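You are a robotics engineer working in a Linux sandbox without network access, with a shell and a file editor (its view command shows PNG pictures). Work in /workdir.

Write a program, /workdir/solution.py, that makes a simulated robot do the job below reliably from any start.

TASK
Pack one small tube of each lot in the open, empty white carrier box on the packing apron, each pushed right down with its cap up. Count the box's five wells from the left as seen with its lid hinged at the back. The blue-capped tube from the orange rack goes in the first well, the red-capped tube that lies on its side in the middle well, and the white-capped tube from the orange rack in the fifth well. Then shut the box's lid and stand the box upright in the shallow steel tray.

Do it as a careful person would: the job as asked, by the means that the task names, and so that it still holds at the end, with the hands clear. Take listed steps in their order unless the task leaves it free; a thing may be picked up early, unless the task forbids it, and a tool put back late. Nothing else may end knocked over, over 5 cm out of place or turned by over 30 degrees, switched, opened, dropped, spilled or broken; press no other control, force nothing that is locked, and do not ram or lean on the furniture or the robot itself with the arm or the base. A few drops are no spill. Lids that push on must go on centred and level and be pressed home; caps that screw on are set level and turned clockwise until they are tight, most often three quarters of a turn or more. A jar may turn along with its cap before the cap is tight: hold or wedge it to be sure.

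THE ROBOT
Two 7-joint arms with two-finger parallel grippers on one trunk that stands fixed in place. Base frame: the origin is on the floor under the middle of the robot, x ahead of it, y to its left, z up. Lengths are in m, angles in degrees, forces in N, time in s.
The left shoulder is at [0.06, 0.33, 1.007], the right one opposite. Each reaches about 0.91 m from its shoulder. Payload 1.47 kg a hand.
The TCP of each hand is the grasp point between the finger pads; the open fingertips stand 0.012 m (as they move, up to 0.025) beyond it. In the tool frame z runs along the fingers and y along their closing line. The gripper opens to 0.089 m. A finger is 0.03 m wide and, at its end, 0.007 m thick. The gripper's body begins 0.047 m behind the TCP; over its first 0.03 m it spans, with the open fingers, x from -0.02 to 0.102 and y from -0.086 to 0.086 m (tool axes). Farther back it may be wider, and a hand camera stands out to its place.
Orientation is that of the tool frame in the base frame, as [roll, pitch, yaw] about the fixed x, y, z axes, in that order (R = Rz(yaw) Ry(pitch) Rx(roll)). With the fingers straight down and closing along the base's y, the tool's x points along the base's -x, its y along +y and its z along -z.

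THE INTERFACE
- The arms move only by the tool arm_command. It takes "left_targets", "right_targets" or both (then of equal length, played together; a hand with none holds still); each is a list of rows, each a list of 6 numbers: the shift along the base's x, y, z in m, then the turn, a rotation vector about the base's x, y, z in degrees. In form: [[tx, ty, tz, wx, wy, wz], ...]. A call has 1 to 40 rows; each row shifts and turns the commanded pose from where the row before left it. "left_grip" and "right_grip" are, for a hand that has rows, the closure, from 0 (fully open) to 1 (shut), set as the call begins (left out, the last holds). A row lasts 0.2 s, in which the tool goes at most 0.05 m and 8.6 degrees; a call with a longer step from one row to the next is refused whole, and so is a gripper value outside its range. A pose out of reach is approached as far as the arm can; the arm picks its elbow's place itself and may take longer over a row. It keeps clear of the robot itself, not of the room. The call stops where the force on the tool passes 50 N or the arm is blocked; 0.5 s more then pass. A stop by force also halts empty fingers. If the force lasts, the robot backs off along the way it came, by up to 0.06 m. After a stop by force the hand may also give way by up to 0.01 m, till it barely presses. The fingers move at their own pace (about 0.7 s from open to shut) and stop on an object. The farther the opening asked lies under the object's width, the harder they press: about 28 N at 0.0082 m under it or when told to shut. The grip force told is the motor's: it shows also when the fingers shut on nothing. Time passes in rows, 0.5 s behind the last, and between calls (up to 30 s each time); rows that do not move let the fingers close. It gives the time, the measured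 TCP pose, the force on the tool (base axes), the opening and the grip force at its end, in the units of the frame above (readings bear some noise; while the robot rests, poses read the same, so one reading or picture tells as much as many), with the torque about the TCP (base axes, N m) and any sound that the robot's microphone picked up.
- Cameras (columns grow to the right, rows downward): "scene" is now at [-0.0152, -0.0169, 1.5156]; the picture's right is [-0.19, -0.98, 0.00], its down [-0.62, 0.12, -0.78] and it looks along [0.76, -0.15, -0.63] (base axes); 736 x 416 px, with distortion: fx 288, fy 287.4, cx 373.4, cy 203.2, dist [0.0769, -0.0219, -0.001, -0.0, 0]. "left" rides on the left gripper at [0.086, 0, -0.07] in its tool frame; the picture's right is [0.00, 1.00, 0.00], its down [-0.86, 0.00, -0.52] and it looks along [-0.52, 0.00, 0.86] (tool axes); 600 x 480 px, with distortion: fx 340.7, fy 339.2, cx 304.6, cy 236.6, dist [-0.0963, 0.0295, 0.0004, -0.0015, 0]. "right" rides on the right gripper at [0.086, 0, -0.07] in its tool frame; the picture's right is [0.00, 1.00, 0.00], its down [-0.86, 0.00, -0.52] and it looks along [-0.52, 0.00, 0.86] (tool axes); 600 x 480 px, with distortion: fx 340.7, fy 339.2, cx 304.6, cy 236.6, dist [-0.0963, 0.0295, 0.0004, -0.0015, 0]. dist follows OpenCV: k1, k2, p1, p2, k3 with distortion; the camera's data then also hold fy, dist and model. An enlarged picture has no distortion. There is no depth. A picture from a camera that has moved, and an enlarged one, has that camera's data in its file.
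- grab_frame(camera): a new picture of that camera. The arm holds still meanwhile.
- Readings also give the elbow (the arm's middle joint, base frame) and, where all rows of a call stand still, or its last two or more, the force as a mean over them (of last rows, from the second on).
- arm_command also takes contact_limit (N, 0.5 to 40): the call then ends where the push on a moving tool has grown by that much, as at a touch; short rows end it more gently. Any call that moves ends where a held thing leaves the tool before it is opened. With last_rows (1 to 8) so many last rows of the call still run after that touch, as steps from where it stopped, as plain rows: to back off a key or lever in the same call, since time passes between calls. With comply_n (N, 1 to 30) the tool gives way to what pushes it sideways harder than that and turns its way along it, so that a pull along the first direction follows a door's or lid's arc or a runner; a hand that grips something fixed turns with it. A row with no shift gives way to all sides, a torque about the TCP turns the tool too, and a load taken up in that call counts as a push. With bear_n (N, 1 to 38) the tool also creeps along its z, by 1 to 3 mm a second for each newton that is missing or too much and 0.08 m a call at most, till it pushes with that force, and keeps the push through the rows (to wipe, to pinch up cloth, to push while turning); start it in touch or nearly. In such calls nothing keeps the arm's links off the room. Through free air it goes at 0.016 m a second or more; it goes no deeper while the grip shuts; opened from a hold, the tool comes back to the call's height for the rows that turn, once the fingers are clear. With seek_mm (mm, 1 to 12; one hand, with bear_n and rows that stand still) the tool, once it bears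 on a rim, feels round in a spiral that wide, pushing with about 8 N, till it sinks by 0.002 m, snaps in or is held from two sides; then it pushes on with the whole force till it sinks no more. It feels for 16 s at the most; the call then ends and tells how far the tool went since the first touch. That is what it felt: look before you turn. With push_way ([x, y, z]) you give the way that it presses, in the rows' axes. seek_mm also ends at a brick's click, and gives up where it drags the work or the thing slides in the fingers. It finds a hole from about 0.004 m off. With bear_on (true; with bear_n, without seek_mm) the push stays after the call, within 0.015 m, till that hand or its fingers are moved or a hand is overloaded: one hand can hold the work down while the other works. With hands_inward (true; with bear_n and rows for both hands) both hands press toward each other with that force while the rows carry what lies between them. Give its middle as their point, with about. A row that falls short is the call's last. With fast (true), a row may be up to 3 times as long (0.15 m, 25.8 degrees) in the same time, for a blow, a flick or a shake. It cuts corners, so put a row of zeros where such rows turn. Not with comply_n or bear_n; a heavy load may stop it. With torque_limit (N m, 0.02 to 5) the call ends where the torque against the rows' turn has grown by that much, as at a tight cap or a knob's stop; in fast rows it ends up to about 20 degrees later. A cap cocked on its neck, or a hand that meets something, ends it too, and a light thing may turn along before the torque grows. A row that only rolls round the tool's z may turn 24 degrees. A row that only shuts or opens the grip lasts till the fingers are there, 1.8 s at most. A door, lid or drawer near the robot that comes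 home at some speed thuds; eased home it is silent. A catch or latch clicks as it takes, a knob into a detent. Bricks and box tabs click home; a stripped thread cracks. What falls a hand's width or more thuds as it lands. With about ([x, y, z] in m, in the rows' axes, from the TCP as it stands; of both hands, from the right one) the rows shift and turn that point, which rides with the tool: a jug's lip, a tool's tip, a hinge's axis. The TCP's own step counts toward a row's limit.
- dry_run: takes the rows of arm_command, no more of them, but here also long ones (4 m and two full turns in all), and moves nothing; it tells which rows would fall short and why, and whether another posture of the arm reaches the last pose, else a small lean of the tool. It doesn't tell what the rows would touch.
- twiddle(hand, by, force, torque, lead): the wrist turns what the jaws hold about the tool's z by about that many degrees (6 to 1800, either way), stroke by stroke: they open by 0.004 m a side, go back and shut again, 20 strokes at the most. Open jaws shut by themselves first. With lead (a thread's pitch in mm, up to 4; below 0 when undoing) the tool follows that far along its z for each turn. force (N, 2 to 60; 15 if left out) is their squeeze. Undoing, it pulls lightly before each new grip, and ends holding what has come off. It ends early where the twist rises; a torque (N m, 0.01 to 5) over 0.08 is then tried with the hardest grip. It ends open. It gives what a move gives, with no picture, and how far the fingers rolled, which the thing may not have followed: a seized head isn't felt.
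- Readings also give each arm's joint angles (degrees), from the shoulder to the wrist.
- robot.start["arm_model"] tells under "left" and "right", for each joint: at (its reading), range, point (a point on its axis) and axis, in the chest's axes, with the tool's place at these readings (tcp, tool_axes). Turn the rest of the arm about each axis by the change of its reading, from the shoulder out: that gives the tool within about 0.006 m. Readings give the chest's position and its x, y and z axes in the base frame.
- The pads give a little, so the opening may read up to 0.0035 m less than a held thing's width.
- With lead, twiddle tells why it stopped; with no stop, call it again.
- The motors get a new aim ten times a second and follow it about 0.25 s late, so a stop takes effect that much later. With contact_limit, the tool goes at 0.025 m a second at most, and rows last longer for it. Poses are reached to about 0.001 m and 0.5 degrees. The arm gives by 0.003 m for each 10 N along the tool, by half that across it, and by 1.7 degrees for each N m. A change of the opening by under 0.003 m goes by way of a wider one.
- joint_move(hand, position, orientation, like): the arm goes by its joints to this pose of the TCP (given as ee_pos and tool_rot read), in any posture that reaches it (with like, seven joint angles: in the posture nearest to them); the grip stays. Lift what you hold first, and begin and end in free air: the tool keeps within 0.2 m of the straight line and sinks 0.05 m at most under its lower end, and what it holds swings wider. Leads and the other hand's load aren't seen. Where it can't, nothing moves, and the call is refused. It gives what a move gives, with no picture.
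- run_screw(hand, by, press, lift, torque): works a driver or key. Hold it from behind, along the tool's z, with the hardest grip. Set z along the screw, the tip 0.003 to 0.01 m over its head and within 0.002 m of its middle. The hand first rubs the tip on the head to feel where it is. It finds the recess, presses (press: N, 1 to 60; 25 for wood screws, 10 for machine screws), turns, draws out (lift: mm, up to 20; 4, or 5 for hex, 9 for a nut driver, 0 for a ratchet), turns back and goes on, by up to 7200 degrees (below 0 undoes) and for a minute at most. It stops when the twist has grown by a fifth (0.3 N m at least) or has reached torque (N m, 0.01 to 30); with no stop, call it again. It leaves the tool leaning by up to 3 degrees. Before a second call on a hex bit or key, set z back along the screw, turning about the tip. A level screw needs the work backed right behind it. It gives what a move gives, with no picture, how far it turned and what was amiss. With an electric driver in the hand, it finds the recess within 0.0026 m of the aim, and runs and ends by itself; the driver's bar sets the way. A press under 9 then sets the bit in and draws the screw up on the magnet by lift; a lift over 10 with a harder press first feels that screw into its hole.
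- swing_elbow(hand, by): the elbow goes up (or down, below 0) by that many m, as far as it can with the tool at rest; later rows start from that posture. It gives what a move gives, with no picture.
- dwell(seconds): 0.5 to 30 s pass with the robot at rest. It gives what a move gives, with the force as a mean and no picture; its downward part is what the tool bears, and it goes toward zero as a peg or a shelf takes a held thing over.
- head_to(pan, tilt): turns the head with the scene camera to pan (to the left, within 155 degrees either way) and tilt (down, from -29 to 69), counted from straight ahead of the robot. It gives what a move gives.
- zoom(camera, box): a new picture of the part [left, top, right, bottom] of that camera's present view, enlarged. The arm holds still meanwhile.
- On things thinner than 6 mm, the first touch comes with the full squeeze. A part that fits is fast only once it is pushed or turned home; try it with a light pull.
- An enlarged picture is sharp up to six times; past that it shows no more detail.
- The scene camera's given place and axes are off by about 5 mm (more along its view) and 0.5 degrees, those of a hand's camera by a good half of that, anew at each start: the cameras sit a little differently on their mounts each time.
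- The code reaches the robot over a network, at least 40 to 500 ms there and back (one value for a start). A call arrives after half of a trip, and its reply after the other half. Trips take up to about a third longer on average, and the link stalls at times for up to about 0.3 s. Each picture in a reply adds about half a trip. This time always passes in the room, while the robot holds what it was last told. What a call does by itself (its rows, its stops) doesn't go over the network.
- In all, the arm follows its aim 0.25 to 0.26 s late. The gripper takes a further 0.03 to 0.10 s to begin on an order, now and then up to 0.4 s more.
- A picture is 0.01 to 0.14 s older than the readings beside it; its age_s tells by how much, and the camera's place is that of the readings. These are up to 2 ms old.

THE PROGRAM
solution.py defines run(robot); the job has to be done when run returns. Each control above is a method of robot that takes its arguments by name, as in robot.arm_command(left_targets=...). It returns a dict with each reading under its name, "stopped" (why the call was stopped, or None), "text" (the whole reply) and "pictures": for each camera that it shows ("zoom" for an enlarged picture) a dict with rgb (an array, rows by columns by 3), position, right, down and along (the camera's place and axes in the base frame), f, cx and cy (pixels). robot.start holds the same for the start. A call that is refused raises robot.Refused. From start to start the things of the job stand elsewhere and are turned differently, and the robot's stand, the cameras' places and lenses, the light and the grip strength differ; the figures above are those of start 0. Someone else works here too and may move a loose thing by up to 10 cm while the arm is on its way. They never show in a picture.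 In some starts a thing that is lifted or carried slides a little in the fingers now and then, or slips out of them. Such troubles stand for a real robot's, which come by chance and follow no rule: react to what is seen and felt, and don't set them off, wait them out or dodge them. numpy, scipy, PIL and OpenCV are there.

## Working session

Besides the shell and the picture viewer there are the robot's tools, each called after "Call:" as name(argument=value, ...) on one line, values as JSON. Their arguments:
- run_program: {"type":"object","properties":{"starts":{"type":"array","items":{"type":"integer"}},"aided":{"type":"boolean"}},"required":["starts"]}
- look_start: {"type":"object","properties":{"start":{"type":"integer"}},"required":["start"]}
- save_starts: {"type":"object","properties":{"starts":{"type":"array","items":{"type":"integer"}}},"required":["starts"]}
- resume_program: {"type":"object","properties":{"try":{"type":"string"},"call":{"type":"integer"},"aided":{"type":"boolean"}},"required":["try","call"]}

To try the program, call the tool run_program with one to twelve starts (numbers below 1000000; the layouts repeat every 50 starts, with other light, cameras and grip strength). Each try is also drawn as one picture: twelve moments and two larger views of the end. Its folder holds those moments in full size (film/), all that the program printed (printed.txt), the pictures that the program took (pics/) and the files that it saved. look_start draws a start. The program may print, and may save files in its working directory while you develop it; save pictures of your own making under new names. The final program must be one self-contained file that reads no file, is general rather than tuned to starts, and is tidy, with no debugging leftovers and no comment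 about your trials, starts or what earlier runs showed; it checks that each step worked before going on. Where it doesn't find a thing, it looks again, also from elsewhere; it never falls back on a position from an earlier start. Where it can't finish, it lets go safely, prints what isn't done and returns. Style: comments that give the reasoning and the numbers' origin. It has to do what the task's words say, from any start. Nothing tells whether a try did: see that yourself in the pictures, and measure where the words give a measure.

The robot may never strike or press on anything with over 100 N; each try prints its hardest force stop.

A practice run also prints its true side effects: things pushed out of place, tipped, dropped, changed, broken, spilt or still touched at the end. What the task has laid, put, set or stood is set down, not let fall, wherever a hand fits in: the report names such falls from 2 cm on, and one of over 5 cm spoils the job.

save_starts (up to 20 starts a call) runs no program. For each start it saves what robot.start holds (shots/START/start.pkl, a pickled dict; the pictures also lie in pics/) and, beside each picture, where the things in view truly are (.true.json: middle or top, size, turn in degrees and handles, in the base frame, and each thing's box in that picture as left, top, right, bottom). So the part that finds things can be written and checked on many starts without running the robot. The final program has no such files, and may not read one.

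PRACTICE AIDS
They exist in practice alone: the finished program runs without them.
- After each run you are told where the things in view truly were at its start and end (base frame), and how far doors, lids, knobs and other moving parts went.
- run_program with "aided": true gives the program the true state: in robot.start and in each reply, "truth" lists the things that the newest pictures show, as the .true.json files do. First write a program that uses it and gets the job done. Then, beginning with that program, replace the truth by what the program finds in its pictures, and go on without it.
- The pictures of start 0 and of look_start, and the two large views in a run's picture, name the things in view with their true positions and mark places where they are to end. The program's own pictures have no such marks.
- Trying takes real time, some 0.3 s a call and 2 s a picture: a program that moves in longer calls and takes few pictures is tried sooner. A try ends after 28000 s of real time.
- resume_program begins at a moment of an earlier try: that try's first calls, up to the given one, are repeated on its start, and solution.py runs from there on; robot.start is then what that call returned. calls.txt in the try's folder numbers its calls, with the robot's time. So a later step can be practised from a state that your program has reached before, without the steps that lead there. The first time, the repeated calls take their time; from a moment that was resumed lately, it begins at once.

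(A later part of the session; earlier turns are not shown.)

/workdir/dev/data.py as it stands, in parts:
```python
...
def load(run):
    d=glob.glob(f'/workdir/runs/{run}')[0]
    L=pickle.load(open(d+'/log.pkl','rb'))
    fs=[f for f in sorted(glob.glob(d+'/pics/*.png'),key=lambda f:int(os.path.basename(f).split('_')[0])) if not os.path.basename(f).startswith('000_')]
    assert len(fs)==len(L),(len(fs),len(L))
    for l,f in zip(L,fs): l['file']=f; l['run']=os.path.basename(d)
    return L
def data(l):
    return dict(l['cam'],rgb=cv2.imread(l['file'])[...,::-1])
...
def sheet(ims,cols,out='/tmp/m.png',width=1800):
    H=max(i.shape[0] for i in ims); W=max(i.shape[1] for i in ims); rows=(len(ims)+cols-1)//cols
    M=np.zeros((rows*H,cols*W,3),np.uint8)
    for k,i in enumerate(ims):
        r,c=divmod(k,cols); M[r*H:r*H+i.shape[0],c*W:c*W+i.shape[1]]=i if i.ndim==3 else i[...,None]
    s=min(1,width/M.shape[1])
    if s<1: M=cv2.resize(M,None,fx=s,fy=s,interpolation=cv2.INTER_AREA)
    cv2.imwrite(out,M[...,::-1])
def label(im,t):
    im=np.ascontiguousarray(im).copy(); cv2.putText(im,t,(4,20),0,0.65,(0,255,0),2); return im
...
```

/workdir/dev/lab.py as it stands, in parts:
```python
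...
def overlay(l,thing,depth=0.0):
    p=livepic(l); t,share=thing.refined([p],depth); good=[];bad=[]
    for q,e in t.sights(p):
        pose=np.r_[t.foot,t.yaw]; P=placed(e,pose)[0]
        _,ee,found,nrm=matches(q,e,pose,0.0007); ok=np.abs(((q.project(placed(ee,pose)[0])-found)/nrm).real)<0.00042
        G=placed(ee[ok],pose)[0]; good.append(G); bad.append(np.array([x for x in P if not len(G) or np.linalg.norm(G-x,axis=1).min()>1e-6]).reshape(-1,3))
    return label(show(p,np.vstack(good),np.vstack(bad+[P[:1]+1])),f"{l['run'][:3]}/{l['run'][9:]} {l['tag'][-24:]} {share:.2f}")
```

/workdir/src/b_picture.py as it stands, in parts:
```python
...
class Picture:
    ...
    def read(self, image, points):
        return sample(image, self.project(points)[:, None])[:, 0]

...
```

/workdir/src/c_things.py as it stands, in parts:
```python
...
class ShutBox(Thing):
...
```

```bash
cd /workdir; sed -n 355,452p src/a_motion.py
```

```text
        """Bring a point of the tool to its place as exactly as the arm can (about 0.001 m)."""
        for _ in range(4):
            miss = pose.place(point) - self.place(point)
            turn = Rotation.from_matrix(pose.axes @ self.axes.T).as_rotvec()
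            if np.linalg.norm(turn) < np.radians(0.8):
                turn = np.zeros(3)
                if np.linalg.norm(miss) < 0.0008:
                    return
            # The arm is still closing in on its last aim, so the whole miss would overshoot.
            self.send([0.7 * np.r_[miss - np.cross(turn, self.axes @ point), np.degrees(turn)]])

    def ease(self, *poses, **manner):
        return self.arm.ease(np.array(self.reading("joint angles")), self.way(self.pose, poses, **manner))

    def posture(self, pose, *then):
        """The most ease with which rows can go on from a pose, and the joints at the pose that give it.

        The postures tried have the elbow on top or swung to either side, and the wrist bent either way.
        """
        way, best = [(pose.tcp, pose.axes), *self.way(pose, then)], (-np.inf, None)
        for swung, wrist in ((0, 0), (60, 0), (-60, 0), (0, 90), (0, -90), (60, -90), (-60, 90)):
            guess = np.array([-self.side * self.radial(pose.tcp) - 0.7 * swung, 30, swung, 110,
                              wrist - 0.5 * swung, 40, self.side * self.twist(pose) - wrist])
            joints = self.arm.follow(guess, *way[0])
            if joints is not None and best[0] < EASY:
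                best = max(best, (self.arm.ease(joints, way), joints), key=lambda option: option[0])
        return best

    def swing_to(self, pose, *then):
        """Go by the joints to a pose, in a posture that suits the poses after it."""
        _, joints = self.posture(pose, *then)
        like = {} if joints is None else {"like": joints.tolist()}
        try:
            self.link.call("joint_move", hand=self.name, position=pose.tcp.tolist(),
                           orientation=[180.0, -pose.lean, float(wrap(pose.yaw))], **like)
        except Trouble:
            self.go(pose)  # where it finds no way by the joints, the straight one may still do

    def over(self, pose):
        """A place for changing the posture near a pose: a move by the joints may sink by 0.05 m."""
        return pose.moved(UP * 0.08 - heading(self.radial(pose.tcp)) * 0.04)

    def fly(self, *poses, then=(), width=OPEN):
        """Move the empty hand through free air, so that it can go on through the poses that come then."""
        ease, over = self.ease(*poses, *then), self.over(poses[0])
        if ease < EASY - 8 and self.posture(over, *poses, *then)[0] > ease + 5:
            self.shift(UP * max(0.0, over.tcp[2] - self.tcp[2]), 0.03)
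            self.swing_to(over, *poses, *then)
        self.go(*poses, width=width)

    def park(self):
        """Go up and to this hand's own side, out of the other's way and view."""
        rest = Pose([0.50, self.side * 0.46, BENCH + 0.23], 0, 35)
        if np.linalg.norm(self.tcp - rest.tcp) > 0.01:
            # A move by the joints may sink by 0.05, and the open lid is 0.075 high.
            if self.tcp[2] < BENCH + 0.17:
                self.shift(UP * (BENCH + 0.17 - self.tcp[2]), 0.03)
            self.swing_to(rest)


def route(hand, start, goal, load, levels, blocks, table, edge):
    """Poses that carry a load (points in the tool frame) to the goal, as low as the way allows.

    What slips from a low carry falls only a little and stays on the apron. This is a shortest
    path over cells of place, level (the load's height over the table) and stage of the turn.
    """
    point, cell = load.mean(0), 0.018
    a, b = start.place(point), goal.place(point)
    swing, tilt = hand.swing(start, goal), goal.lean - start.lean
    stages = np.linspace(0, 1, int(np.hypot(swing, tilt) / 13) + 2)
    turns = [(start.yaw + s * swing, start.lean + s * tilt) for s in stages]
    # There is room for a detour to the sides and the front, but little toward the machine.
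    low, high = np.minimum(a, b) - 0.16, np.maximum(a, b) + [0.06, 0.16, 0]
    xs, ys = (a[k] + cell * np.arange(int((low[k] - a[k]) / cell), int((high[k] - a[k]) / cell) + 1) for k in (0, 1))
    places = np.full((len(turns), len(levels), len(xs), len(ys), 3), table)
    places[..., 0], places[..., 1] = xs[:, None], ys

    # A cell's toll grows with its height, its nearness to things and to the table's edge, and
    # over things, into which the load could fall. A toll of 1000 bars the cell.
    above = clearance(places[0, 0, :, :, None], blocks) < 0.01
    shape = np.vstack([load, hand_shape(hand.opening)])
    toll = np.zeros(places.shape[:-1])
    for i, (yaw, lean) in enumerate(turns):
        axes = tool_axes(yaw, lean)
        offsets = (shape - point) @ axes.T
        for j, level in enumerate(levels):
            at = places[i, j]
            at[..., 2] += max(level - offsets[:len(load), 2].min(), 0.008 - offsets[:, 2].min())
            gap = clearance(at[:, :, None] + offsets[at[0, 0, 2] + offsets[:, 2] < table + 0.1], blocks)
            tcp = at - axes @ point
            strained = (hand.slack(tcp, axes) < 0.012) | (np.abs(wrap(yaw - hand.radial(tcp))) > 166)
            toll[i, j] = (1 + 4 * j + 6 * np.clip(1 - gap / 0.02, 0, 1) + 5 * above
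                          + 20 * np.clip(1 - (at[..., 0] - edge) / 0.14, 0, None) ** 2
                          + 1000 * (strained | (gap < 0.005)))

    index = np.arange(toll.size).reshape(toll.shape)
    moves = [(i, 0, k, m) for i in (0, 1) for k in (-1, 0, 1) for m in (-1, 0, 1) if i or k or m]
    links = []
```

```bash
cd /workdir; cat src/e_job.py
```

```text
# ------------------------------------------------------------------------------------ the job

class Job:
    """The steps of the job. Forces of 2 to 4 N stand for a touch: the readings' noise is about 1 N."""

    def __init__(self, robot):
        link = Link(robot)
        self.left, self.right = self.hands = Hand(link, "left"), Hand(link, "right")
        self.scene = Scene(link, self.hands)
        self.loose = set(WELLS)  # the tubes that are known to be outside the box
        self.packed = set()      # those that were seen in their wells and felt to be right down
        self.lid_tried = False
        self.barred = []         # poses of grasps that turned out not to work
        self.load = None         # the thing last taken, and the tool's place, axes and pose just then

    @property
    def box(self):
        return self.scene.things["box"]

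    def other(self, hand):
        return self.right if hand is self.left else self.left

    # ---- handling

    def fits(self, hand, grasp, thing, *but):
        """Whether a hand can come down to a grasp, clear of other things and of the machine."""
        wrist = grasp.pose.place([0, 0, -0.25])
        return (hand.reaches(grasp.pose, grasp.off(0.04, 0.06))
                and not any(np.linalg.norm(wrist - pose.place([0, 0, -0.25])) < 0.03 for pose in self.barred)
                and (wrist[0] < self.scene.edge + 0.25 or wrist[2] > self.scene.table + 0.2)
                and clearance(grasp.shape(), self.scene.obstacles(thing, *but)) > 0.004)

    def take(self, hand, thing, grasp):
        """Close in on a grasp, and grip."""
        lying = isinstance(thing, LyingTube)
        before, pose = (grasp.off(back, 0.005 * lying) for back in (thing.DIVE, 0.0))
        met = hand.go(grasp.off(0.04), before, step=0.015, touch=4)
        if not met:
            hand.settle(before)
        if met or hand.go(pose, step=0.005, touch=4):
            self.barred.append(grasp.pose)
            raise Trouble(f"the {hand.name} hand met something on its way to a grasp")
        if lying:
            # The fingertips must reach under the tube's middle: feel for the table, and stay just
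            # over it with what they grow in length as they shut.
            hand.shift(-UP * 0.008, 0.001, touch=2)
            hand.shift(UP * 0.0012 + hand.axes @ (tip_corner(grasp.width) - tip_corner(grasp.thickness)))
        hand.grip(grasp.thickness, thing.SQUEEZE)
        self.load = thing, hand.tcp, hand.axes, grasp._replace(pose=hand.pose)

    def in_hand(self, points):
        """Points of the load as it stood when it was taken, in the tool frame."""
        _, tcp, axes, _ = self.load
        return (points - tcp) @ axes

    def carry(self, hand, goal, levels):
        thing, scene = self.load[0], self.scene
        shape, blocks = self.in_hand(thing.shape()), scene.blocks(thing.name) + [scene.fixtures()]
        # First straight up, to the lowest level at which the load is clear of everything.
        for level in levels:
            lift = UP * (scene.table + level - hand.place(shape)[:, 2].min())
            if lift[2] > 0.004 and clearance(hand.place(shape) + lift, blocks) > 0.005:
                break
        start, manner = hand.pose.moved(lift), {"point": shape.mean(0), "step": 0.02, "turn": 7}
        way = route(hand, start, goal, shape, levels, blocks, scene.table, scene.edge)
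        # The arm gets round a limit that it overruns only a little, by swinging its elbow.
        if hand.ease(start, *way, **manner) < -10:
            self.barred.append(hand.pose)
            raise Trouble(f"the {hand.name} arm cannot carry it there from this grasp")
        hand.shift(lift)
        hand.go(*way, **manner)

    def set_down(self, hand, grasp):
        """Lower the load till it touches, a little farther if it has slid up, and let go."""
        if not hand.go(grasp.off(0, -0.005), step=0.002, touch=2.5):
            hand.shift(-UP * 0.01, 0.002, touch=2.5)
        hand.release(grasp.width)
        hand.go(grasp.off(0.04), grasp.off(0.04, 0.06), step=0.02)

    def spots(self, near):
        """Places on the middle of the apron, back from the edge and short of the machine, nearest first."""
        spots = self.scene.apron(0.07, 0.22, 0.01, (-0.25, 0.2))
        return spots[np.argsort(np.linalg.norm(spots[:, :2] - near[:2], axis=1))]

    def is_free(self, thing, margin):
        return clearance(thing.shape(), self.scene.blocks(thing.name)) > margin

    def in_tray(self, thing):
        return self.scene.things["tray"].contains(thing.shape()).all()

    def move(self, name, goals):
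        """Move a thing to the best of the goals, (cost, thing there), that one grasp can bring it to.

        The costs are in degrees, to which come those of the hand's twist and lean. A lean over 30
        counts far more, as it brings the wrist near to flipping over.
        """
        thing, options = self.scene.things[name], []
        goals = [(cost, goal) for cost, goal in goals if self.in_tray(goal) or self.is_free(goal, 0.008)]
        ends = [goal.grasps() for _, goal in goals]
        for hand in self.hands:
            for k, grasp in enumerate(thing.grasps()):
                if hand.calibrated and self.fits(hand, grasp, thing):
                    for (cost, goal), there in zip(goals, ends):
                        if self.fits(hand, there[k], goal):
                            twist = max(abs(hand.twist(grasp.pose)), abs(hand.twist(there[k].pose)))
                            lean = abs(grasp.pose.lean) + 6 * max(0, grasp.pose.lean - 30)
                            options.append((cost + lean + 0.1 * twist, hand, k, goal))
        for _, hand, k, goal in sorted(options, key=lambda option: option[0])[:100]:
            grasp, end = thing.grasps()[k], goal.grasps()[k]
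            hover = grasp.off(0.04, 0.06)  # high enough to see over the lid
            then = grasp.pose, end.pose, end.off(0.04, 0.06)
            if hand.posture(hand.over(hover), hover, *then)[0] > 10:
                break
        else:
            raise Trouble(f"the {name}{' tube' * (name in WELLS)} cannot be grasped where it is")
        self.other(hand).park()
        hand.fly(hover, then=then, width=grasp.width)
        thing = self.scene.confirm(name, hand, reach=0.012)
        self.take(hand, thing, thing.grasps()[k])
        self.carry(hand, end.off(0, thing.LEVELS[1 if self.in_tray(goal) else 0]), thing.LEVELS)
        if self.in_tray(goal):
            self.scene.confirm("tray", hand)
        self.set_down(hand, end)
        self.scene.things[name] = goal
        self.scene.confirm(name, hand, reach=0.012)
        hand.park()

    # ---- making ready

    def cap_grasp(self, tube, *but):
        """The first hand and grasp (by its number) that can take a tube as it is needed for packing."""
        for hand in (self.right, self.left):
            for k, grasp in enumerate(tube.cap_grasps(hand)):
                if self.fits(hand, grasp, tube, *but):
                    return hand, k
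        return None

    def suits(self, box, margin):
        """Whether both hands can work on the box there: lid at the back, with room around it."""
        if abs(wrap(box.yaw + 90)) > 8 or not self.is_free(box, 0.018 + margin):
            return False
        # The farthest reaches are those over the end wells: from the front with a tube, and from
        # the side to press it. The right hand also has to look at the box from all round.
        box = box.at(box.foot + [margin, 0, 0], box.yaw)
        return self.right.reaches(*box.views(self.right)) and all(
            hand.reaches(Pose(box.well(name, 0.13), box.yaw + 90 - turn * hand.side, 33))
            for hand in self.hands for name in ("blue", "white") for turn in (0, 90))

    def working_place(self):
        """The box as it should stand; as it does, unless there is a clearly better place.

        A tube that slips can skitter some 0.1, so the best place is 0.17 from the table's edge,
        which is as far from the machine's fixtures, and in the middle of both reaches. The box
        must leave room to take each loose tube from above. If it is in the way of the grasp by
        the cap, that tube has to be laid elsewhere first, which is worth 0.04.
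        """
        above, by_cap = [], []
        for tube in (self.scene.things[name] for name in self.loose):
            way = self.cap_grasp(tube, "box")
            if way:
                (by_cap if isinstance(tube, LyingTube) else above).append(tube.cap_grasps(way[0])[way[1]])
            if isinstance(tube, LyingTube):
                above += [grasp for grasp in tube.grasps()
                          if any(self.fits(hand, grasp, tube, "box") for hand in self.hands)][:1]
        above, by_cap = (np.vstack([np.empty((0, 3)), *map(Grasp.shape, grasps)]) for grasps in (above, by_cap))

        def distance(foot):
            depth = foot[..., 0] - self.scene.edge
            return np.abs(depth - 0.17) + 2 * np.maximum(0, 0.13 - depth) + 0.1 * np.abs(foot[..., 1])

        def cost(box, margin):
            if clearance(above, box.blocks()) < 0.006 + margin or not self.suits(box, margin):
                return np.inf
            return distance(box.foot) + 0.04 * (clearance(by_cap, box.blocks()) < 0.008 + margin)

        best, least = self.box, cost(self.box, 0.0) - 0.025
        spots = self.spots(self.box.foot)
        for spot in spots[np.argsort(distance(spots))]:
            if distance(spot) < least:
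                # The margin allows for the box's sliding in the fingers.
                there = cost(self.box.at(spot, -90), 0.007)
                if there < least:
                    best, least = self.box.at(spot, -90), there
        if least == np.inf:
            raise Trouble("there is no room to work on the box")
        return best

    def half_way(self, name):
        """A free place near both shoulders, where a thing can be taken anew in any direction."""
        spots = self.spots(np.array([0.55, 0.04]))
        return spots[np.argmax(clearance(spots[:, None], self.scene.blocks(name)) > 0.065)]

    def stage(self):
        """Bring the box to its working place, in two goes if one grasp cannot turn it that far."""
        for _ in range(4):
            place = self.working_place()
            if place is self.box:
                return
            spot = self.half_way("box")
            self.move("box", [(0, place)] + [(90 + abs(short), place.at(spot, place.yaw + short))
                                            for short in range(-180, 180, 15)])
        raise Trouble("the box could not be brought to its working place")

    def lay_ready(self, name):
        """Lay a tube where it can be taken by its cap: across the apron, with room around it."""
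        tube = self.scene.things[name]
        if not isinstance(tube, LyingTube):
            raise Trouble(f"the {name} tube cannot be grasped where it is")

        def ready(goal):
            # It must still be within grasp if it comes down 0.01 off its place.
            misses = lattice((-0.01, 0.01), (-0.01, 0.01), (0, 0), step=0.02)
            return self.is_free(goal, 0.035) and all(self.cap_grasp(goal.at(goal.foot + miss, goal.yaw)) for miss in misses)

        # If one grasp cannot turn it that far, it takes two goes.
        spot, near = self.half_way(name), np.array([self.scene.edge + 0.16, tube.foot[1]])
        goals = [(300, tube.at(spot, yaw)) for yaw in range(-180, 180, 30)]
        for yaw in (-90, 90):
            places = filter(ready, (tube.at(spot, yaw) for spot in self.spots(near)[::3]))
            goals += [(200 * np.linalg.norm(goal.foot[:2] - near), goal) for goal in islice(places, 15)]
        self.move(name, goals)

    # ---- packing

    def pick(self, name):
        """Take a tube by its cap; gives the hand that holds it."""
        for _ in range(2):
            if not self.cap_grasp(self.scene.things[name]):
                self.lay_ready(name)
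        tube = self.scene.things[name]
        way = self.cap_grasp(tube)
        if not way:
            raise Trouble(f"the {name} tube cannot be taken by its cap")
        hand, k = way
        pose, lean = tube.cap_grasps(hand)[k].pose, tube.UPRIGHT
        packing = Pose(self.box.well(name, 0.1), self.box.yaw + np.copysign(90, lean), lean)
        hand.fly(viewpoint(tube.crown, pose.yaw, 36, 0.22), then=(pose, packing))
        # A look from above, and a last one from just over the grasp.
        for reach, height in ((0.012, 0.04), (0.006, None)):
            tube = self.scene.confirm(name, hand, reach=reach)
            grasps = tube.cap_grasps(hand)
            if not grasps:
                raise Trouble(f"the {name} tube has turned out of reach")
            if height:
                hand.go(grasps[k].off(height), width=tube.WIDTH)
        self.take(hand, tube, grasps[k])
        return hand

    def sight_bottom(self, hand, bottom):
        """Measure with both cameras where the held tube's lower end is, in the tool frame."""
        expected = hand.place(bottom)
        pictures = [self.scene.look(one, expected, 0.06) for one in (self.other(hand), hand)]
        for picture in pictures:
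            picture.clear[:] = 1  # it is seen between the fingers, closer to them than their mask's margin
        sights = [(picture, arc(TCP, -UP, 0.005, picture.eye - expected)) for picture in pictures]
        # The tube can slide and swing between the pads, but hardly along their closing line.
        places = expected + lattice((-0.008, 0.008), (-0.003, 0.003), (-0.008, 0.008), step=0.001) @ hand.axes.T
        pose, share = fit(sights, search(sights, places, 0, 0, 0.001)[0][0], (0.003, 0.003, 0.003, 0))
        if share < 0.55:
            raise Trouble("the tube does not hang from the fingers as it should")
        return (pose[:3] - hand.tcp) @ hand.axes

    def insert(self, hand):
        """Lower the held tube into its well as far as the fingers can follow, and let it slide down."""
        tube, watcher = self.load[0], self.other(hand)
        top, bottom = self.in_hand(tube.ends)

        def over(height, aside=TCP):
            """The pose with the tube upright, its bottom so high in its well, and the hand in front."""
            lean = np.degrees(np.arctan2((top - bottom)[0], (bottom - top)[2]))
            lean = np.copysign(np.clip(abs(lean), 26, 35), lean)
            at = self.box.well(tube.name, height) + self.box.axes @ aside
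            return Pose(at, self.box.yaw + np.copysign(90, lean), lean, bottom)

        # The tube comes from in front of its own well, so that it cannot slip into another.
        gate = [0, -0.032, 0]
        self.carry(hand, over(tube.LEVELS[0], gate), tube.LEVELS)
        # The other hand looks along the row of wells, across the holding hand's own view.
        view = viewpoint(self.box.well(tube.name, 0.065), self.box.yaw + 90 - 90 * watcher.side, 76, 0.25)
        watcher.fly(view.moved(UP * 0.05 - heading(view.yaw) * 0.05), view)
        hand.go(over(0.061, gate), step=0.012, point=bottom)
        for aside in np.array([[0, 0, 0], [0, 0, 0], [1, 0, 0], [-1, 0, 0], [0, 1, 0], [0, -1, 0]]) * 0.0009:
            self.scene.confirm("box", watcher, hand, reach=0.006)
            self.loose.discard(tube.name)  # should it slip from here on, its well is the first place to look
            hand.go(over(0.060), step=0.012, point=bottom)
            bottom = self.sight_bottom(hand, bottom)
            hand.settle(over(0.056, aside), bottom)
            # The wells proper begin at the dividers, 0.035 high; steer the bottom down to there.
            for height in (0.049, 0.043, 0.039, 0.036):
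                hand.shift((over(height, aside).place(bottom) - hand.place(bottom)) * [0.8, 0.8, 1])
            # Go on down till the fingertips' slanting edge is 0.001 over the front wall's rim.
            near, far = self.box.local(hand.place(np.array([[-0.015, 0, 0.025], [0.015, 0, 0.025]])))
            room = near[2] + (far[2] - near[2]) * (-0.011 - near[1]) / (far[1] - near[1]) - 0.052
            if room < 0.006:
                raise Trouble("the tube has slid too far up between the fingers")
            if not hand.shift(-UP * min(room, 0.02), 0.002, touch=3):
                break
            # It stands on a divider. Draw it out and measure again, then feel round a little.
            hand.go(over(0.061), over(0.061, gate), step=0.012, point=bottom)
        else:
            raise Trouble(f"the {tube.name} tube does not enter its well")
        hand.release(0.021)
        del self.scene.things[tube.name]
        hand.shift(UP * 0.02 - self.box.axes[:, 1] * 0.01)
        hand.shift(UP * 0.04 - self.box.axes[:, 1] * 0.04, 0.02)
        hand.park()

    def press(self, hand, name):
        """See that a tube is in its well, and push it right down with a corner of the shut fingers."""
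        yaw = self.box.yaw + 90 - 90 * hand.side
        hand.fly(viewpoint(self.box.crown, yaw, 35, 0.17), then=(Pose(self.box.well(name, 0.07), yaw, 35),))
        box = self.scene.confirm("box", hand)
        # It may be on the well's floor, 0.002 high, or still about where the fingers let it go.
        caps = (StandingTube(box.well(name, height), 0, name) for height in (0.002, 0.009, 0.016))
        if not any(self.scene.recognise([hand], cap, 0.003, 0)[1] > 0.7 for cap in caps):
            self.loose.add(name)
            raise Trouble(f"the {name} tube is not seen in its well")
        # Right down, the cap's top is 0.049 high. Pressing a little forward of its middle spares the lid.
        home = Pose(box.well(name, 0.049) - box.axes[:, 1] * 0.002, yaw, 35, tip_corner(0.0))
        hand.go(home.moved(UP * 0.035), width=0.0)
        hand.settle(home.moved(UP * 0.035))
        if not hand.go(home.moved(UP * 0.005), step=0.005, touch=4):
            hand.settle(home.moved(UP * 0.005))
        for force in (3, 8):
            hand.shift(UP * (home.tcp[2] - 0.004 - hand.tcp[2]), 0.001, touch=force)
            down = hand.tcp[2] < home.tcp[2] + 0.0012
            if down:
                break
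        hand.shift(UP * 0.05)
        hand.park()
        if not down:
            raise Trouble(f"the {name} tube does not go right down")
        self.packed.add(name)

    def shut_lid(self):
        """The left hand steadies the light box by its end, and a right finger folds the lid over."""
        holder, pusher, along = self.left, self.right, self.box.axes[:, 0]
        hold = self.box.side_grasp(-1)
        holder.fly(hold.off(0.05, 0.03), then=(hold.pose,), width=hold.width)
        box = self.scene.confirm("box", holder)
        self.take(holder, box, box.side_grasp(-1))

        width = 0.05  # so wide that the front finger stays clear of the box

        def finger(back, height):
            """The pose with the rear finger's tip so far behind the wells and so high."""
            return Pose(box.place([0.013, back - width / 2, height]), box.yaw + 180, 45, tip_corner(width))

        # The finger goes down behind the lid, draws it forward and presses its front edge home.
        pusher.fly(finger(0.034, 0.11).moved(along * 0.06), finger(0.034, 0.10), width=width)
        pusher.go(finger(0.034, 0.057), step=0.01)
        pusher.settle(finger(0.034, 0.057))
        self.lid_tried = True
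        for back, height in ((0.010, 0.059), (-0.003, 0.058), (-0.008, 0.054), (-0.008, 0.048)):
            touched = pusher.go(finger(back, height), step=0.002, touch=4)
        # The shut lid is 0.052 high; 0.002 more would be 5 degrees ajar.
        home = touched and box.local(pusher.place(tip_corner(width)))[2] < 0.054
        pusher.shift(UP * 0.03)
        pusher.shift(along * 0.06 + UP * 0.02, 0.02)
        holder.release(hold.width)
        holder.go(hold.off(0.05), hold.off(0.08, 0.02), step=0.015)
        for hand in self.hands:
            hand.park()
        if not home:
            raise Trouble("the lid was not felt to come home")
        self.scene.things["box"] = ShutBox(box.foot, box.yaw, "box")

    def stand_in_tray(self):
        """Move the shut box till it is seen to stand wholly on the tray's floor."""
        hand = self.right
        for _ in range(4):
            tray = self.scene.things["tray"]
            hand.fly(viewpoint(tray.foot, hand.radial(tray.foot), 35, 0.27))
            tray = self.scene.confirm("tray", hand, reach=0.015)
            if self.in_tray(self.box) and self.in_tray(self.scene.confirm("box", hand)):
                hand.park()
                return
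            # Lengthwise it has the most room. If no hand reaches both box and tray, it takes two goes.
            goals = [(0, self.box.at(tray.foot + UP * tray.FLOOR, tray.yaw + turn)) for turn in (0, 180)]
            self.move("box", goals + [(90, self.box.at(self.half_way("box"), yaw)) for yaw in (-90, 90)])
        raise Trouble("the box does not stand wholly in the tray")

    def work(self):
        """Do what is left of the job, going by a fresh look."""
        self.scene.survey([ShutBox, Box] if self.lid_tried else [Box], self.loose)
        if isinstance(self.box, Box):
            nearer, farther = self.scene.by_reach(self.box)
            for hand in (nearer, farther):
                if hand is nearer or not hand.calibrated:
                    self.other(hand).park()
                    self.scene.study_box(hand)
                    self.stage()
            for hand in self.hands:
                hand.park()
            for name in WELLS:
                presser = self.left
                if name in self.loose:
                    self.stage()
                    hand = self.pick(name)
                    self.insert(hand)
                    presser = self.other(hand)
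                if name not in self.packed:
                    self.press(presser, name)
            self.shut_lid()
        self.left.park()
        self.stand_in_tray()

    # ---- after trouble

    def put_down(self, hand):
        """Set the load down as it stood or lay: where it was taken, or on the nearest free place."""
        thing, tcp, _, grasp = self.load
        if np.linalg.norm(hand.tcp - tcp) < 0.003:
            return  # it has not been lifted
        for spot in np.vstack([np.r_[thing.foot[:2], self.scene.table], self.spots(thing.foot)]):
            there, end = thing.at(spot, thing.yaw), grasp._replace(pose=grasp.pose.moved(spot - thing.foot))
            if self.is_free(there, 0.02) and self.fits(hand, end, there):
                # Things may no longer be where they were seen, so it goes over all and comes down by touch.
                self.carry(hand, end.off(0, thing.LEVELS[-1]), thing.LEVELS[-1:])
                self.set_down(hand, end)
                return
        raise Trouble("there is no free place to put it down")

    def lower(self, hand):
        """Lower the load where it is till it bears on something."""
        hand.shift(-UP * 0.12, 0.003, touch=2.5)

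    def withdraw(self, hand):
        """Let go and leave along the fingers, which is clear of whatever is between them."""
        hand.release(min(OPEN, hand.opening + 0.012))
        if hand.tcp[2] < self.scene.table + 0.12:
            hand.shift(-hand.axes[:, 2] * 0.05)
        hand.park()

    def clear_up(self):
        """Get both hands empty and out of the way, the one that is already empty first."""
        for hand in sorted(self.hands, key=lambda hand: hand.holds is not None):
            if hand.holds is not None and isinstance(self.load[0], Tube):
                self.loose.add(self.load[0].name)
            for step in (self.put_down, self.lower):
                if hand.holds is None or attempt(step, hand):
                    break
            # The stop for a lost load can come as late as in the next call.
            any(attempt(self.withdraw, hand) for _ in range(3))

    def undone(self):
        steps = [f"the {name}-capped tube is not packed" for name in WELLS if name not in self.packed]
        if not isinstance(self.scene.things.get("box"), ShutBox):
            steps.append("the lid is not known to be shut")
        return steps + ["the box is not known to stand in the tray"]


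def attempt(step, *arguments):
    """Run a step and tell whether it went through. No fault may keep the hands from letting go."""
    try:
        step(*arguments)
    except Exception as trouble:
        print(f"Trouble: {trouble}")
        return False
    return True


def run(robot):
    job = Job(robot)
    for _ in range(8):
        if attempt(job.work):
            print("Done: the three tubes are packed, and the shut box stands in the tray.")
            return
        job.clear_up()
    print("Not done: " + "; ".join(job.undone()) + ".")
```

```bash
cd /workdir; cat dev/hook.py dev/lab.py dev/data.py dev/edit.py dev/build.sh dev/say.sh; ls runs
```

```text
# ---- development hooks ----
import pickle, sys as _sys, time as _time
_f=open('say.txt','w'); _cf=open('calls.pkl','wb'); CALLS=[]; _p=print; LOG=[]; TR={}; JOB=[]
def say(*a): _p('%6.1f'%JOB[0].scene.link.reply['time_s'],*a,file=_f,flush=True)
import traceback as _tb
def print(*a):
    say('PRINT',*a); _p('%.0f'%JOB[0].scene.link.reply['time_s'],str(a[0])[:110])
    e=_sys.exc_info()[1]
    if e is not None: say('   at',' > '.join(f.name for f in _tb.extract_tb(e.__traceback__) if f.name!='g'))
    if e is not None and not isinstance(e,Trouble): say(_tb.format_exc())
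np.set_printoptions(precision=2,suppress=True,linewidth=200)
TN={'blue':'small tube','red':'red-capped old-lot tube','white':'racked small tube','box':'carrier box','tray':'steel tray','rack':'tube rack'}
def _wrap(cls,name,after=None,before=None):
    f=getattr(cls,name)
    def g(self,*a,**k):
        if before: before(self,*a,**k)
        r=f(self,*a,**k)
        if after: after(self,r,*a,**k)
        return r
    setattr(cls,name,g)
_wrap(Job,'__init__',lambda s,r,*a:JOB.append(s))
def _call(s,rep,control,**k):
    for t in rep.get('truth') or []:
        c=t.get('centre',t.get('top'))
        if t['name'] in('carrier box','box lid') and c[0]>0.88 or t['name']=='tube rack' and c[2]<0.8: continue
        TR[t['name']]=t
    if control in('zoom','grab_frame'):
        d=rep['pictures']['zoom' if control=='zoom' else k['camera']]
        fr=_sys._getframe(); names=[]
        while fr: names.append(fr.f_code.co_name); fr=fr.f_back
        names=[n for n in names if n not in('g','_call','call','look','<listcomp>','<genexpr>')]; names=[n for n in names[:names.index('run')] if n not in('attempt','work')]
        j=JOB[0]
        LOG.append(dict(tag='/'.join(names[::-1]),hand=k['camera'],rep={a:b for a,b in s.reply.items() if a not in('pictures','text','truth','arm_model')},cam={a:b for a,b in d.items() if a!='rgb'},T=dict(TR),mount={h.name:h.mount for h in j.hands},table=j.scene.table,
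                        things={n:(type(t).__name__,t.foot,t.yaw) for n,t in j.scene.things.items()}))
        pickle.dump(LOG,open('log.pkl','wb'))
    CALLS.append(dict(n=len(CALLS)+1,control=control,k=k,rep={a:b for a,b in rep.items() if a not in('pictures','truth','arm_model')},T=dict(TR))); pickle.dump(CALLS[-1],_cf); _cf.flush()
    if rep.get('stopped') and 'as was asked' not in rep['stopped']: say('STOP',rep['stopped'][:120])
_wrap(Link,'call',_call)
def _err(t):
    T=TR.get(TN[t.name])
    return '' if not T else f"err {1000*(t.foot[:2]-T['centre'][:2])} {wrap(t.yaw-T['yaw']):.1f} tilt {T['tilt']} z {T['centre'][2]}"
def _refined(s,r,pictures,*a):
    say(f"   #{len(LOG)-1} {LOG[-1]['tag']} {type(s).__name__} {s.name} {np.round(r[0].foot,3).tolist()} {r[0].yaw:.0f} share {r[1]:.2f} looks {r[0].looks_right(pictures[0])} n{len(pictures)}",_err(r[0]))
_wrap(Thing,'refined',_refined)
_wrap(Scene,'find_edge',lambda s,r,*a:say('edge',r))
_wrap(Scene,'study_box',lambda s,r,h:say('studied',h.name,'table %.4f'%s.table,1000*h.mount[:3],np.degrees(h.mount[3:]),_err(s.things['box'])))
_wrap(Job,'sight_bottom',lambda s,r,h,b:say('bottom',1000*r,'change',1000*(r-b)))
for _n in('move','lay_ready','pick','insert','press','shut_lid','stand_in_tray','clear_up','put_down','lower'):
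    _wrap(Job,_n,None,lambda s,*a,_n=_n,**k:say(_n.upper(),*[getattr(x,'name',x) for x in a if isinstance(x,(str,Hand))]))
def _send(s,r,rows,width=None,touch=None):
    if touch is not None and r: say('   touch',s.name,_sys._getframe(3).f_code.co_name,'z %.4f'%s.tcp[2],s.reading('contact_force'))
_wrap(Hand,'send',_send)

_wrap(Job,'take',lambda s,r,h,t,g,**k:say('   took',h.name,t.name,'opening %.4f'%h.opening,'yaw %.0f lean %.0f twist %.0f'%(g.pose.yaw,g.pose.lean,h.twist(g.pose))))
_wrap(Job,'set_down',None,lambda s,h,g:say('   SET_DOWN',h.name,np.round(g.pose.tcp,3).tolist(),'yaw %.0f lean %.0f twist %.0f'%(g.pose.yaw,g.pose.lean,h.twist(g.pose)),h.reading('joint angles')))
def _swing(s,r,p,*then):
    if _sys._getframe(2).f_code.co_name=='fly':
        e,q=s.posture(p,*then); say('REPOSTURE',s.name,_sys._getframe(3).f_code.co_name,'ease %.0f'%e,np.round(q).tolist(),'diff %.0f'%np.abs(q-s.reading('joint angles')).max())
_wrap(Hand,'swing_to',_swing)
import sys,time; sys.path.insert(0,'/workdir/dev')
from data import *
import os
for _f in sorted(glob.glob('/workdir/src/[a-c]_*.py')): exec(compile(open(_f).read(),_f,'exec'))
np.set_printoptions(precision=2,suppress=True,linewidth=200)
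START=pickle.load(open("/workdir/shots/0/start.pkl","rb")); EXTRA={k:START[k] for k in("arm_model","chest position")}
class FL:
    reply=None
MOUNTS=pickle.load(open('/workdir/p/mounts.pkl','rb')) if os.path.exists('/workdir/p/mounts.pkl') else {}
_B={}
def bias(r,n):
    if (r,n) not in _B:
        d=[]
        for l in load(r):
            if l['hand']==n:
                k=FL(); k.reply=dict(l['rep'],pictures=dict(left=0,right=0),**{k:v for k,v in EXTRA.items() if k not in l["rep"]}); d.append(l['cam']['position']-Hand(k,n).place(CAMERA))
        _B[r,n]=np.median(d,0)
    return _B[r,n]
_S={}
def steel(r,n):
    if (r,n) not in _S: _S[r,n]=np.log(np.median(data([l for l in load(r) if l['hand']==n][0])['rgb'][100:300,100:500].reshape(-1,3),0)+12)
    return _S[r,n]
def hands(l,cal=True):
    k=FL(); k.reply=dict(l['rep'],pictures=dict(left=0,right=0),**{k:v for k,v in EXTRA.items() if k not in l["rep"]}); H={n:Hand(k,n) for n in('left','right')}
    for n in H: H[n].offsets=[bias(l['run'],n)]; H[n].steel=steel(l['run'],n)
    if cal:
        for n in H: H[n].mount=MOUNTS.get((l['run'],n),np.zeros(6)).copy()
    return H
def pic(l,cal=True):
    H=hands(l,cal); return Picture(data(l),H[l['hand']],H.values())
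def tpose(l,name):
    t=l['T'][name]; return np.r_[t['centre'][:2],0.82,t['yaw']]
NAMES={'blue':'small tube','red':'red-capped old-lot tube','white':'racked small tube'}
def show(p,*sets,mask=True):
    im=np.ascontiguousarray(p.lens['rgb']).copy()
    if mask: im[p.clear==0]=(im[p.clear==0]*0.7+[0,0,70]).astype(np.uint8)
    for pts,col in zip(sets,[(0,255,0),(255,0,255),(0,255,255),(255,255,0)]):
        for z in (p.project(pts) if pts.dtype.kind!='c' else pts).ravel():
            if abs(z)<5000: cv2.circle(im,(int(z.real*16),int(z.imag*16)),20,col,-1,cv2.LINE_AA,4)
    return im
def pick(pat,tag):
    import re
    return [l for r in runs(pat) for l in load(r) if re.fullmatch(tag,l['tag'])]
def world(edges,pose):
    P,T=placed(edges,pose); return np.column_stack([P,T,edges[:,6]])
def livepic(l):
    H=hands(l,False)
    for n in H: H[n].mount=l['mount'][n]
    return Picture(data(l),H[l['hand']],H.values())
def overlay(l,thing,depth=0.0):
    p=livepic(l); t,share=thing.refined([p],depth); good=[];bad=[]
    for q,e in t.sights(p):
        pose=np.r_[t.foot,t.yaw]; P=placed(e,pose)[0]
        _,ee,found,nrm=matches(q,e,pose,0.0007); ok=np.abs(((q.project(placed(ee,pose)[0])-found)/nrm).real)<0.00042
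        G=placed(ee[ok],pose)[0]; good.append(G); bad.append(np.array([x for x in P if not len(G) or np.linalg.norm(G-x,axis=1).min()>1e-6]).reshape(-1,3))
    return label(show(p,np.vstack(good),np.vstack(bad+[P[:1]+1])),f"{l['run'][:3]}/{l['run'][9:]} {l['tag'][-24:]} {share:.2f}")
import pickle,glob,cv2,numpy as np,os,sys
sys.path.insert(0,'/workdir')
def load(run):
    d=glob.glob(f'/workdir/runs/{run}')[0]
    L=pickle.load(open(d+'/log.pkl','rb'))
    fs=[f for f in sorted(glob.glob(d+'/pics/*.png'),key=lambda f:int(os.path.basename(f).split('_')[0])) if not os.path.basename(f).startswith('000_')]
    assert len(fs)==len(L),(len(fs),len(L))
    for l,f in zip(L,fs): l['file']=f; l['run']=os.path.basename(d)
    return L
def data(l):
    return dict(l['cam'],rgb=cv2.imread(l['file'])[...,::-1])
def runs(pat): return sorted(os.path.basename(d) for d in glob.glob('/workdir/runs/'+pat) if os.path.exists(d+'/log.pkl'))
def sheet(ims,cols,out='/tmp/m.png',width=1800):
    H=max(i.shape[0] for i in ims); W=max(i.shape[1] for i in ims); rows=(len(ims)+cols-1)//cols
    M=np.zeros((rows*H,cols*W,3),np.uint8)
    for k,i in enumerate(ims):
        r,c=divmod(k,cols); M[r*H:r*H+i.shape[0],c*W:c*W+i.shape[1]]=i if i.ndim==3 else i[...,None]
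    s=min(1,width/M.shape[1])
    if s<1: M=cv2.resize(M,None,fx=s,fy=s,interpolation=cv2.INTER_AREA)
    cv2.imwrite(out,M[...,::-1])
def label(im,t):
    im=np.ascontiguousarray(im).copy(); cv2.putText(im,t,(4,20),0,0.65,(0,255,0),2); return im
if __name__=='__main__':
    import re
    ims=[label(data(l)['rgb'],l['run'][:3]+'/'+l['run'][9:]+' '+l['tag']+' '+os.path.basename(l['file'])[:3]) for r in runs(sys.argv[1]) for l in load(r) if re.fullmatch(sys.argv[2],l['tag'])]
    a=int(sys.argv[4]) if len(sys.argv)>4 else 0; n=int(sys.argv[5]) if len(sys.argv)>5 else 16
    print(len(ims)); sheet(ims[a:a+n],int(sys.argv[3]))
def sub(f,a,b):
    s=open(f).read(); assert s.count(a)==1,(f,a,s.count(a)); open(f,'w').write(s.replace(a,b))
def between(f,a,b,new):
    s=open(f).read(); assert s.count(a)==1,(f,a,s.count(a)); i=s.index(a); j=s.index(b,i); open(f,'w').write(s[:i]+new+s[j:])
A,B,C,D,J=['/workdir/src/'+n+'.py' for n in('a_motion','b_picture','c_things','d_eyes','e_job')]
#!/bin/bash
cd /workdir; cat src/[a-e]_*.py "$@" > solution.py; python3 -m py_compile solution.py && wc -l solution.py
#!/bin/bash
# usage: say.sh RUN [from_t] [to_t]
grep -v "study_box Box" /workdir/runs/$1/say.txt | awk -v a=${2:-0} -v b=${3:-99999} '$1+0>=a && $1+0<=b' | sed 's/recognise/rec/; s/ looks True//; s/StandingTube/ST/; s/LyingTube/LT/' | cut -c1-170
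002_start1
003_start0
004_start15
005_start15
006_start15
007_start15
008_start15
009_start15
010_start16
011_start0
012_start0
012_start12
012_start16
012_start5
013_start1
013_start10
013_start11
013_start12
013_start13
013_start2
013_start3
013_start4
013_start6
013_start7
013_start8
013_start9
014_start0
014_start5
015_start0
015_start12
015_start16
015_start19
016_start19
017_start1
017_start19
017_start2
017_start4
017_start5
017_start7
018_start19
019_start19
020_start1
020_start17
020_start19
020_start4
021_start1
022_start0
022_start1
022_start3
022_start4
022_start6
022_start8
023_start10
023_start11
023_start9
024_start0
024_start10
024_start11
024_start12
024_start13
024_start14
024_start3
024_start9
```

```bash
cd /workdir; grep -n "ShutBox\|PRINT" runs/024_start14/say.txt | cut -c1-200; cat > /tmp/o.py <<'E'
exec(open('/workdir/dev/lab.py').read())
L=load('024_start14')
ims=[]
for k in (63,65,92,119):
    l=L[k]; T=l['T']['carrier box']
    t=ShutBox(np.r_[T['centre'][:2],l['things']['box'][1][2]],T['yaw'],'box')
    ims.append(label(data(l)['rgb'],str(k))); ims.append(overlay(l,t))
sheet(ims,4)
E
python3 /tmp/o.py
```

```text
97: 398.2    #63 stand_in_tray/move/confirm/recognise ShutBox box [0.634, 0.043, 0.82] -91 share 0.61 looks True n1 err [0.12 1.63] 0.3 tilt 0 z 0.845
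102: 429.0    #65 stand_in_tray/move/confirm/recognise ShutBox box [0.686, -0.425, 0.824] 100 share 0.50 looks True n1 err [-0.33  1.12] -0.1 tilt 0 z 0.849
103: 429.0 PRINT Trouble: the box is not seen where it should be
115: 442.9    #77 survey/recognise ShutBox box [0.688, -0.429, 0.824] -80 share 0.79 looks True n1 err [ 1.51 -2.7 ] 179.8 tilt 0 z 0.849
127: 475.2    #92 stand_in_tray/confirm/recognise ShutBox box [0.686, -0.424, 0.824] -80 share 0.55 looks True n1 err [0.4 1.6] -179.7 tilt 0 z 0.849
128: 475.2 PRINT Trouble: the box is not seen where it should be
140: 487.1    #104 survey/recognise ShutBox box [0.688, -0.429, 0.824] -80 share 0.79 looks True n1 err [ 1.53 -2.6 ] 179.8 tilt 0 z 0.849
152: 519.3    #119 stand_in_tray/confirm/recognise ShutBox box [0.686, -0.424, 0.824] -80 share 0.61 looks True n1 err [0.5  1.58] -179.7 tilt 0 z 0.849
153: 522.7 PRINT Done: the three tubes are packed, and the shut box stands in the tray.
```

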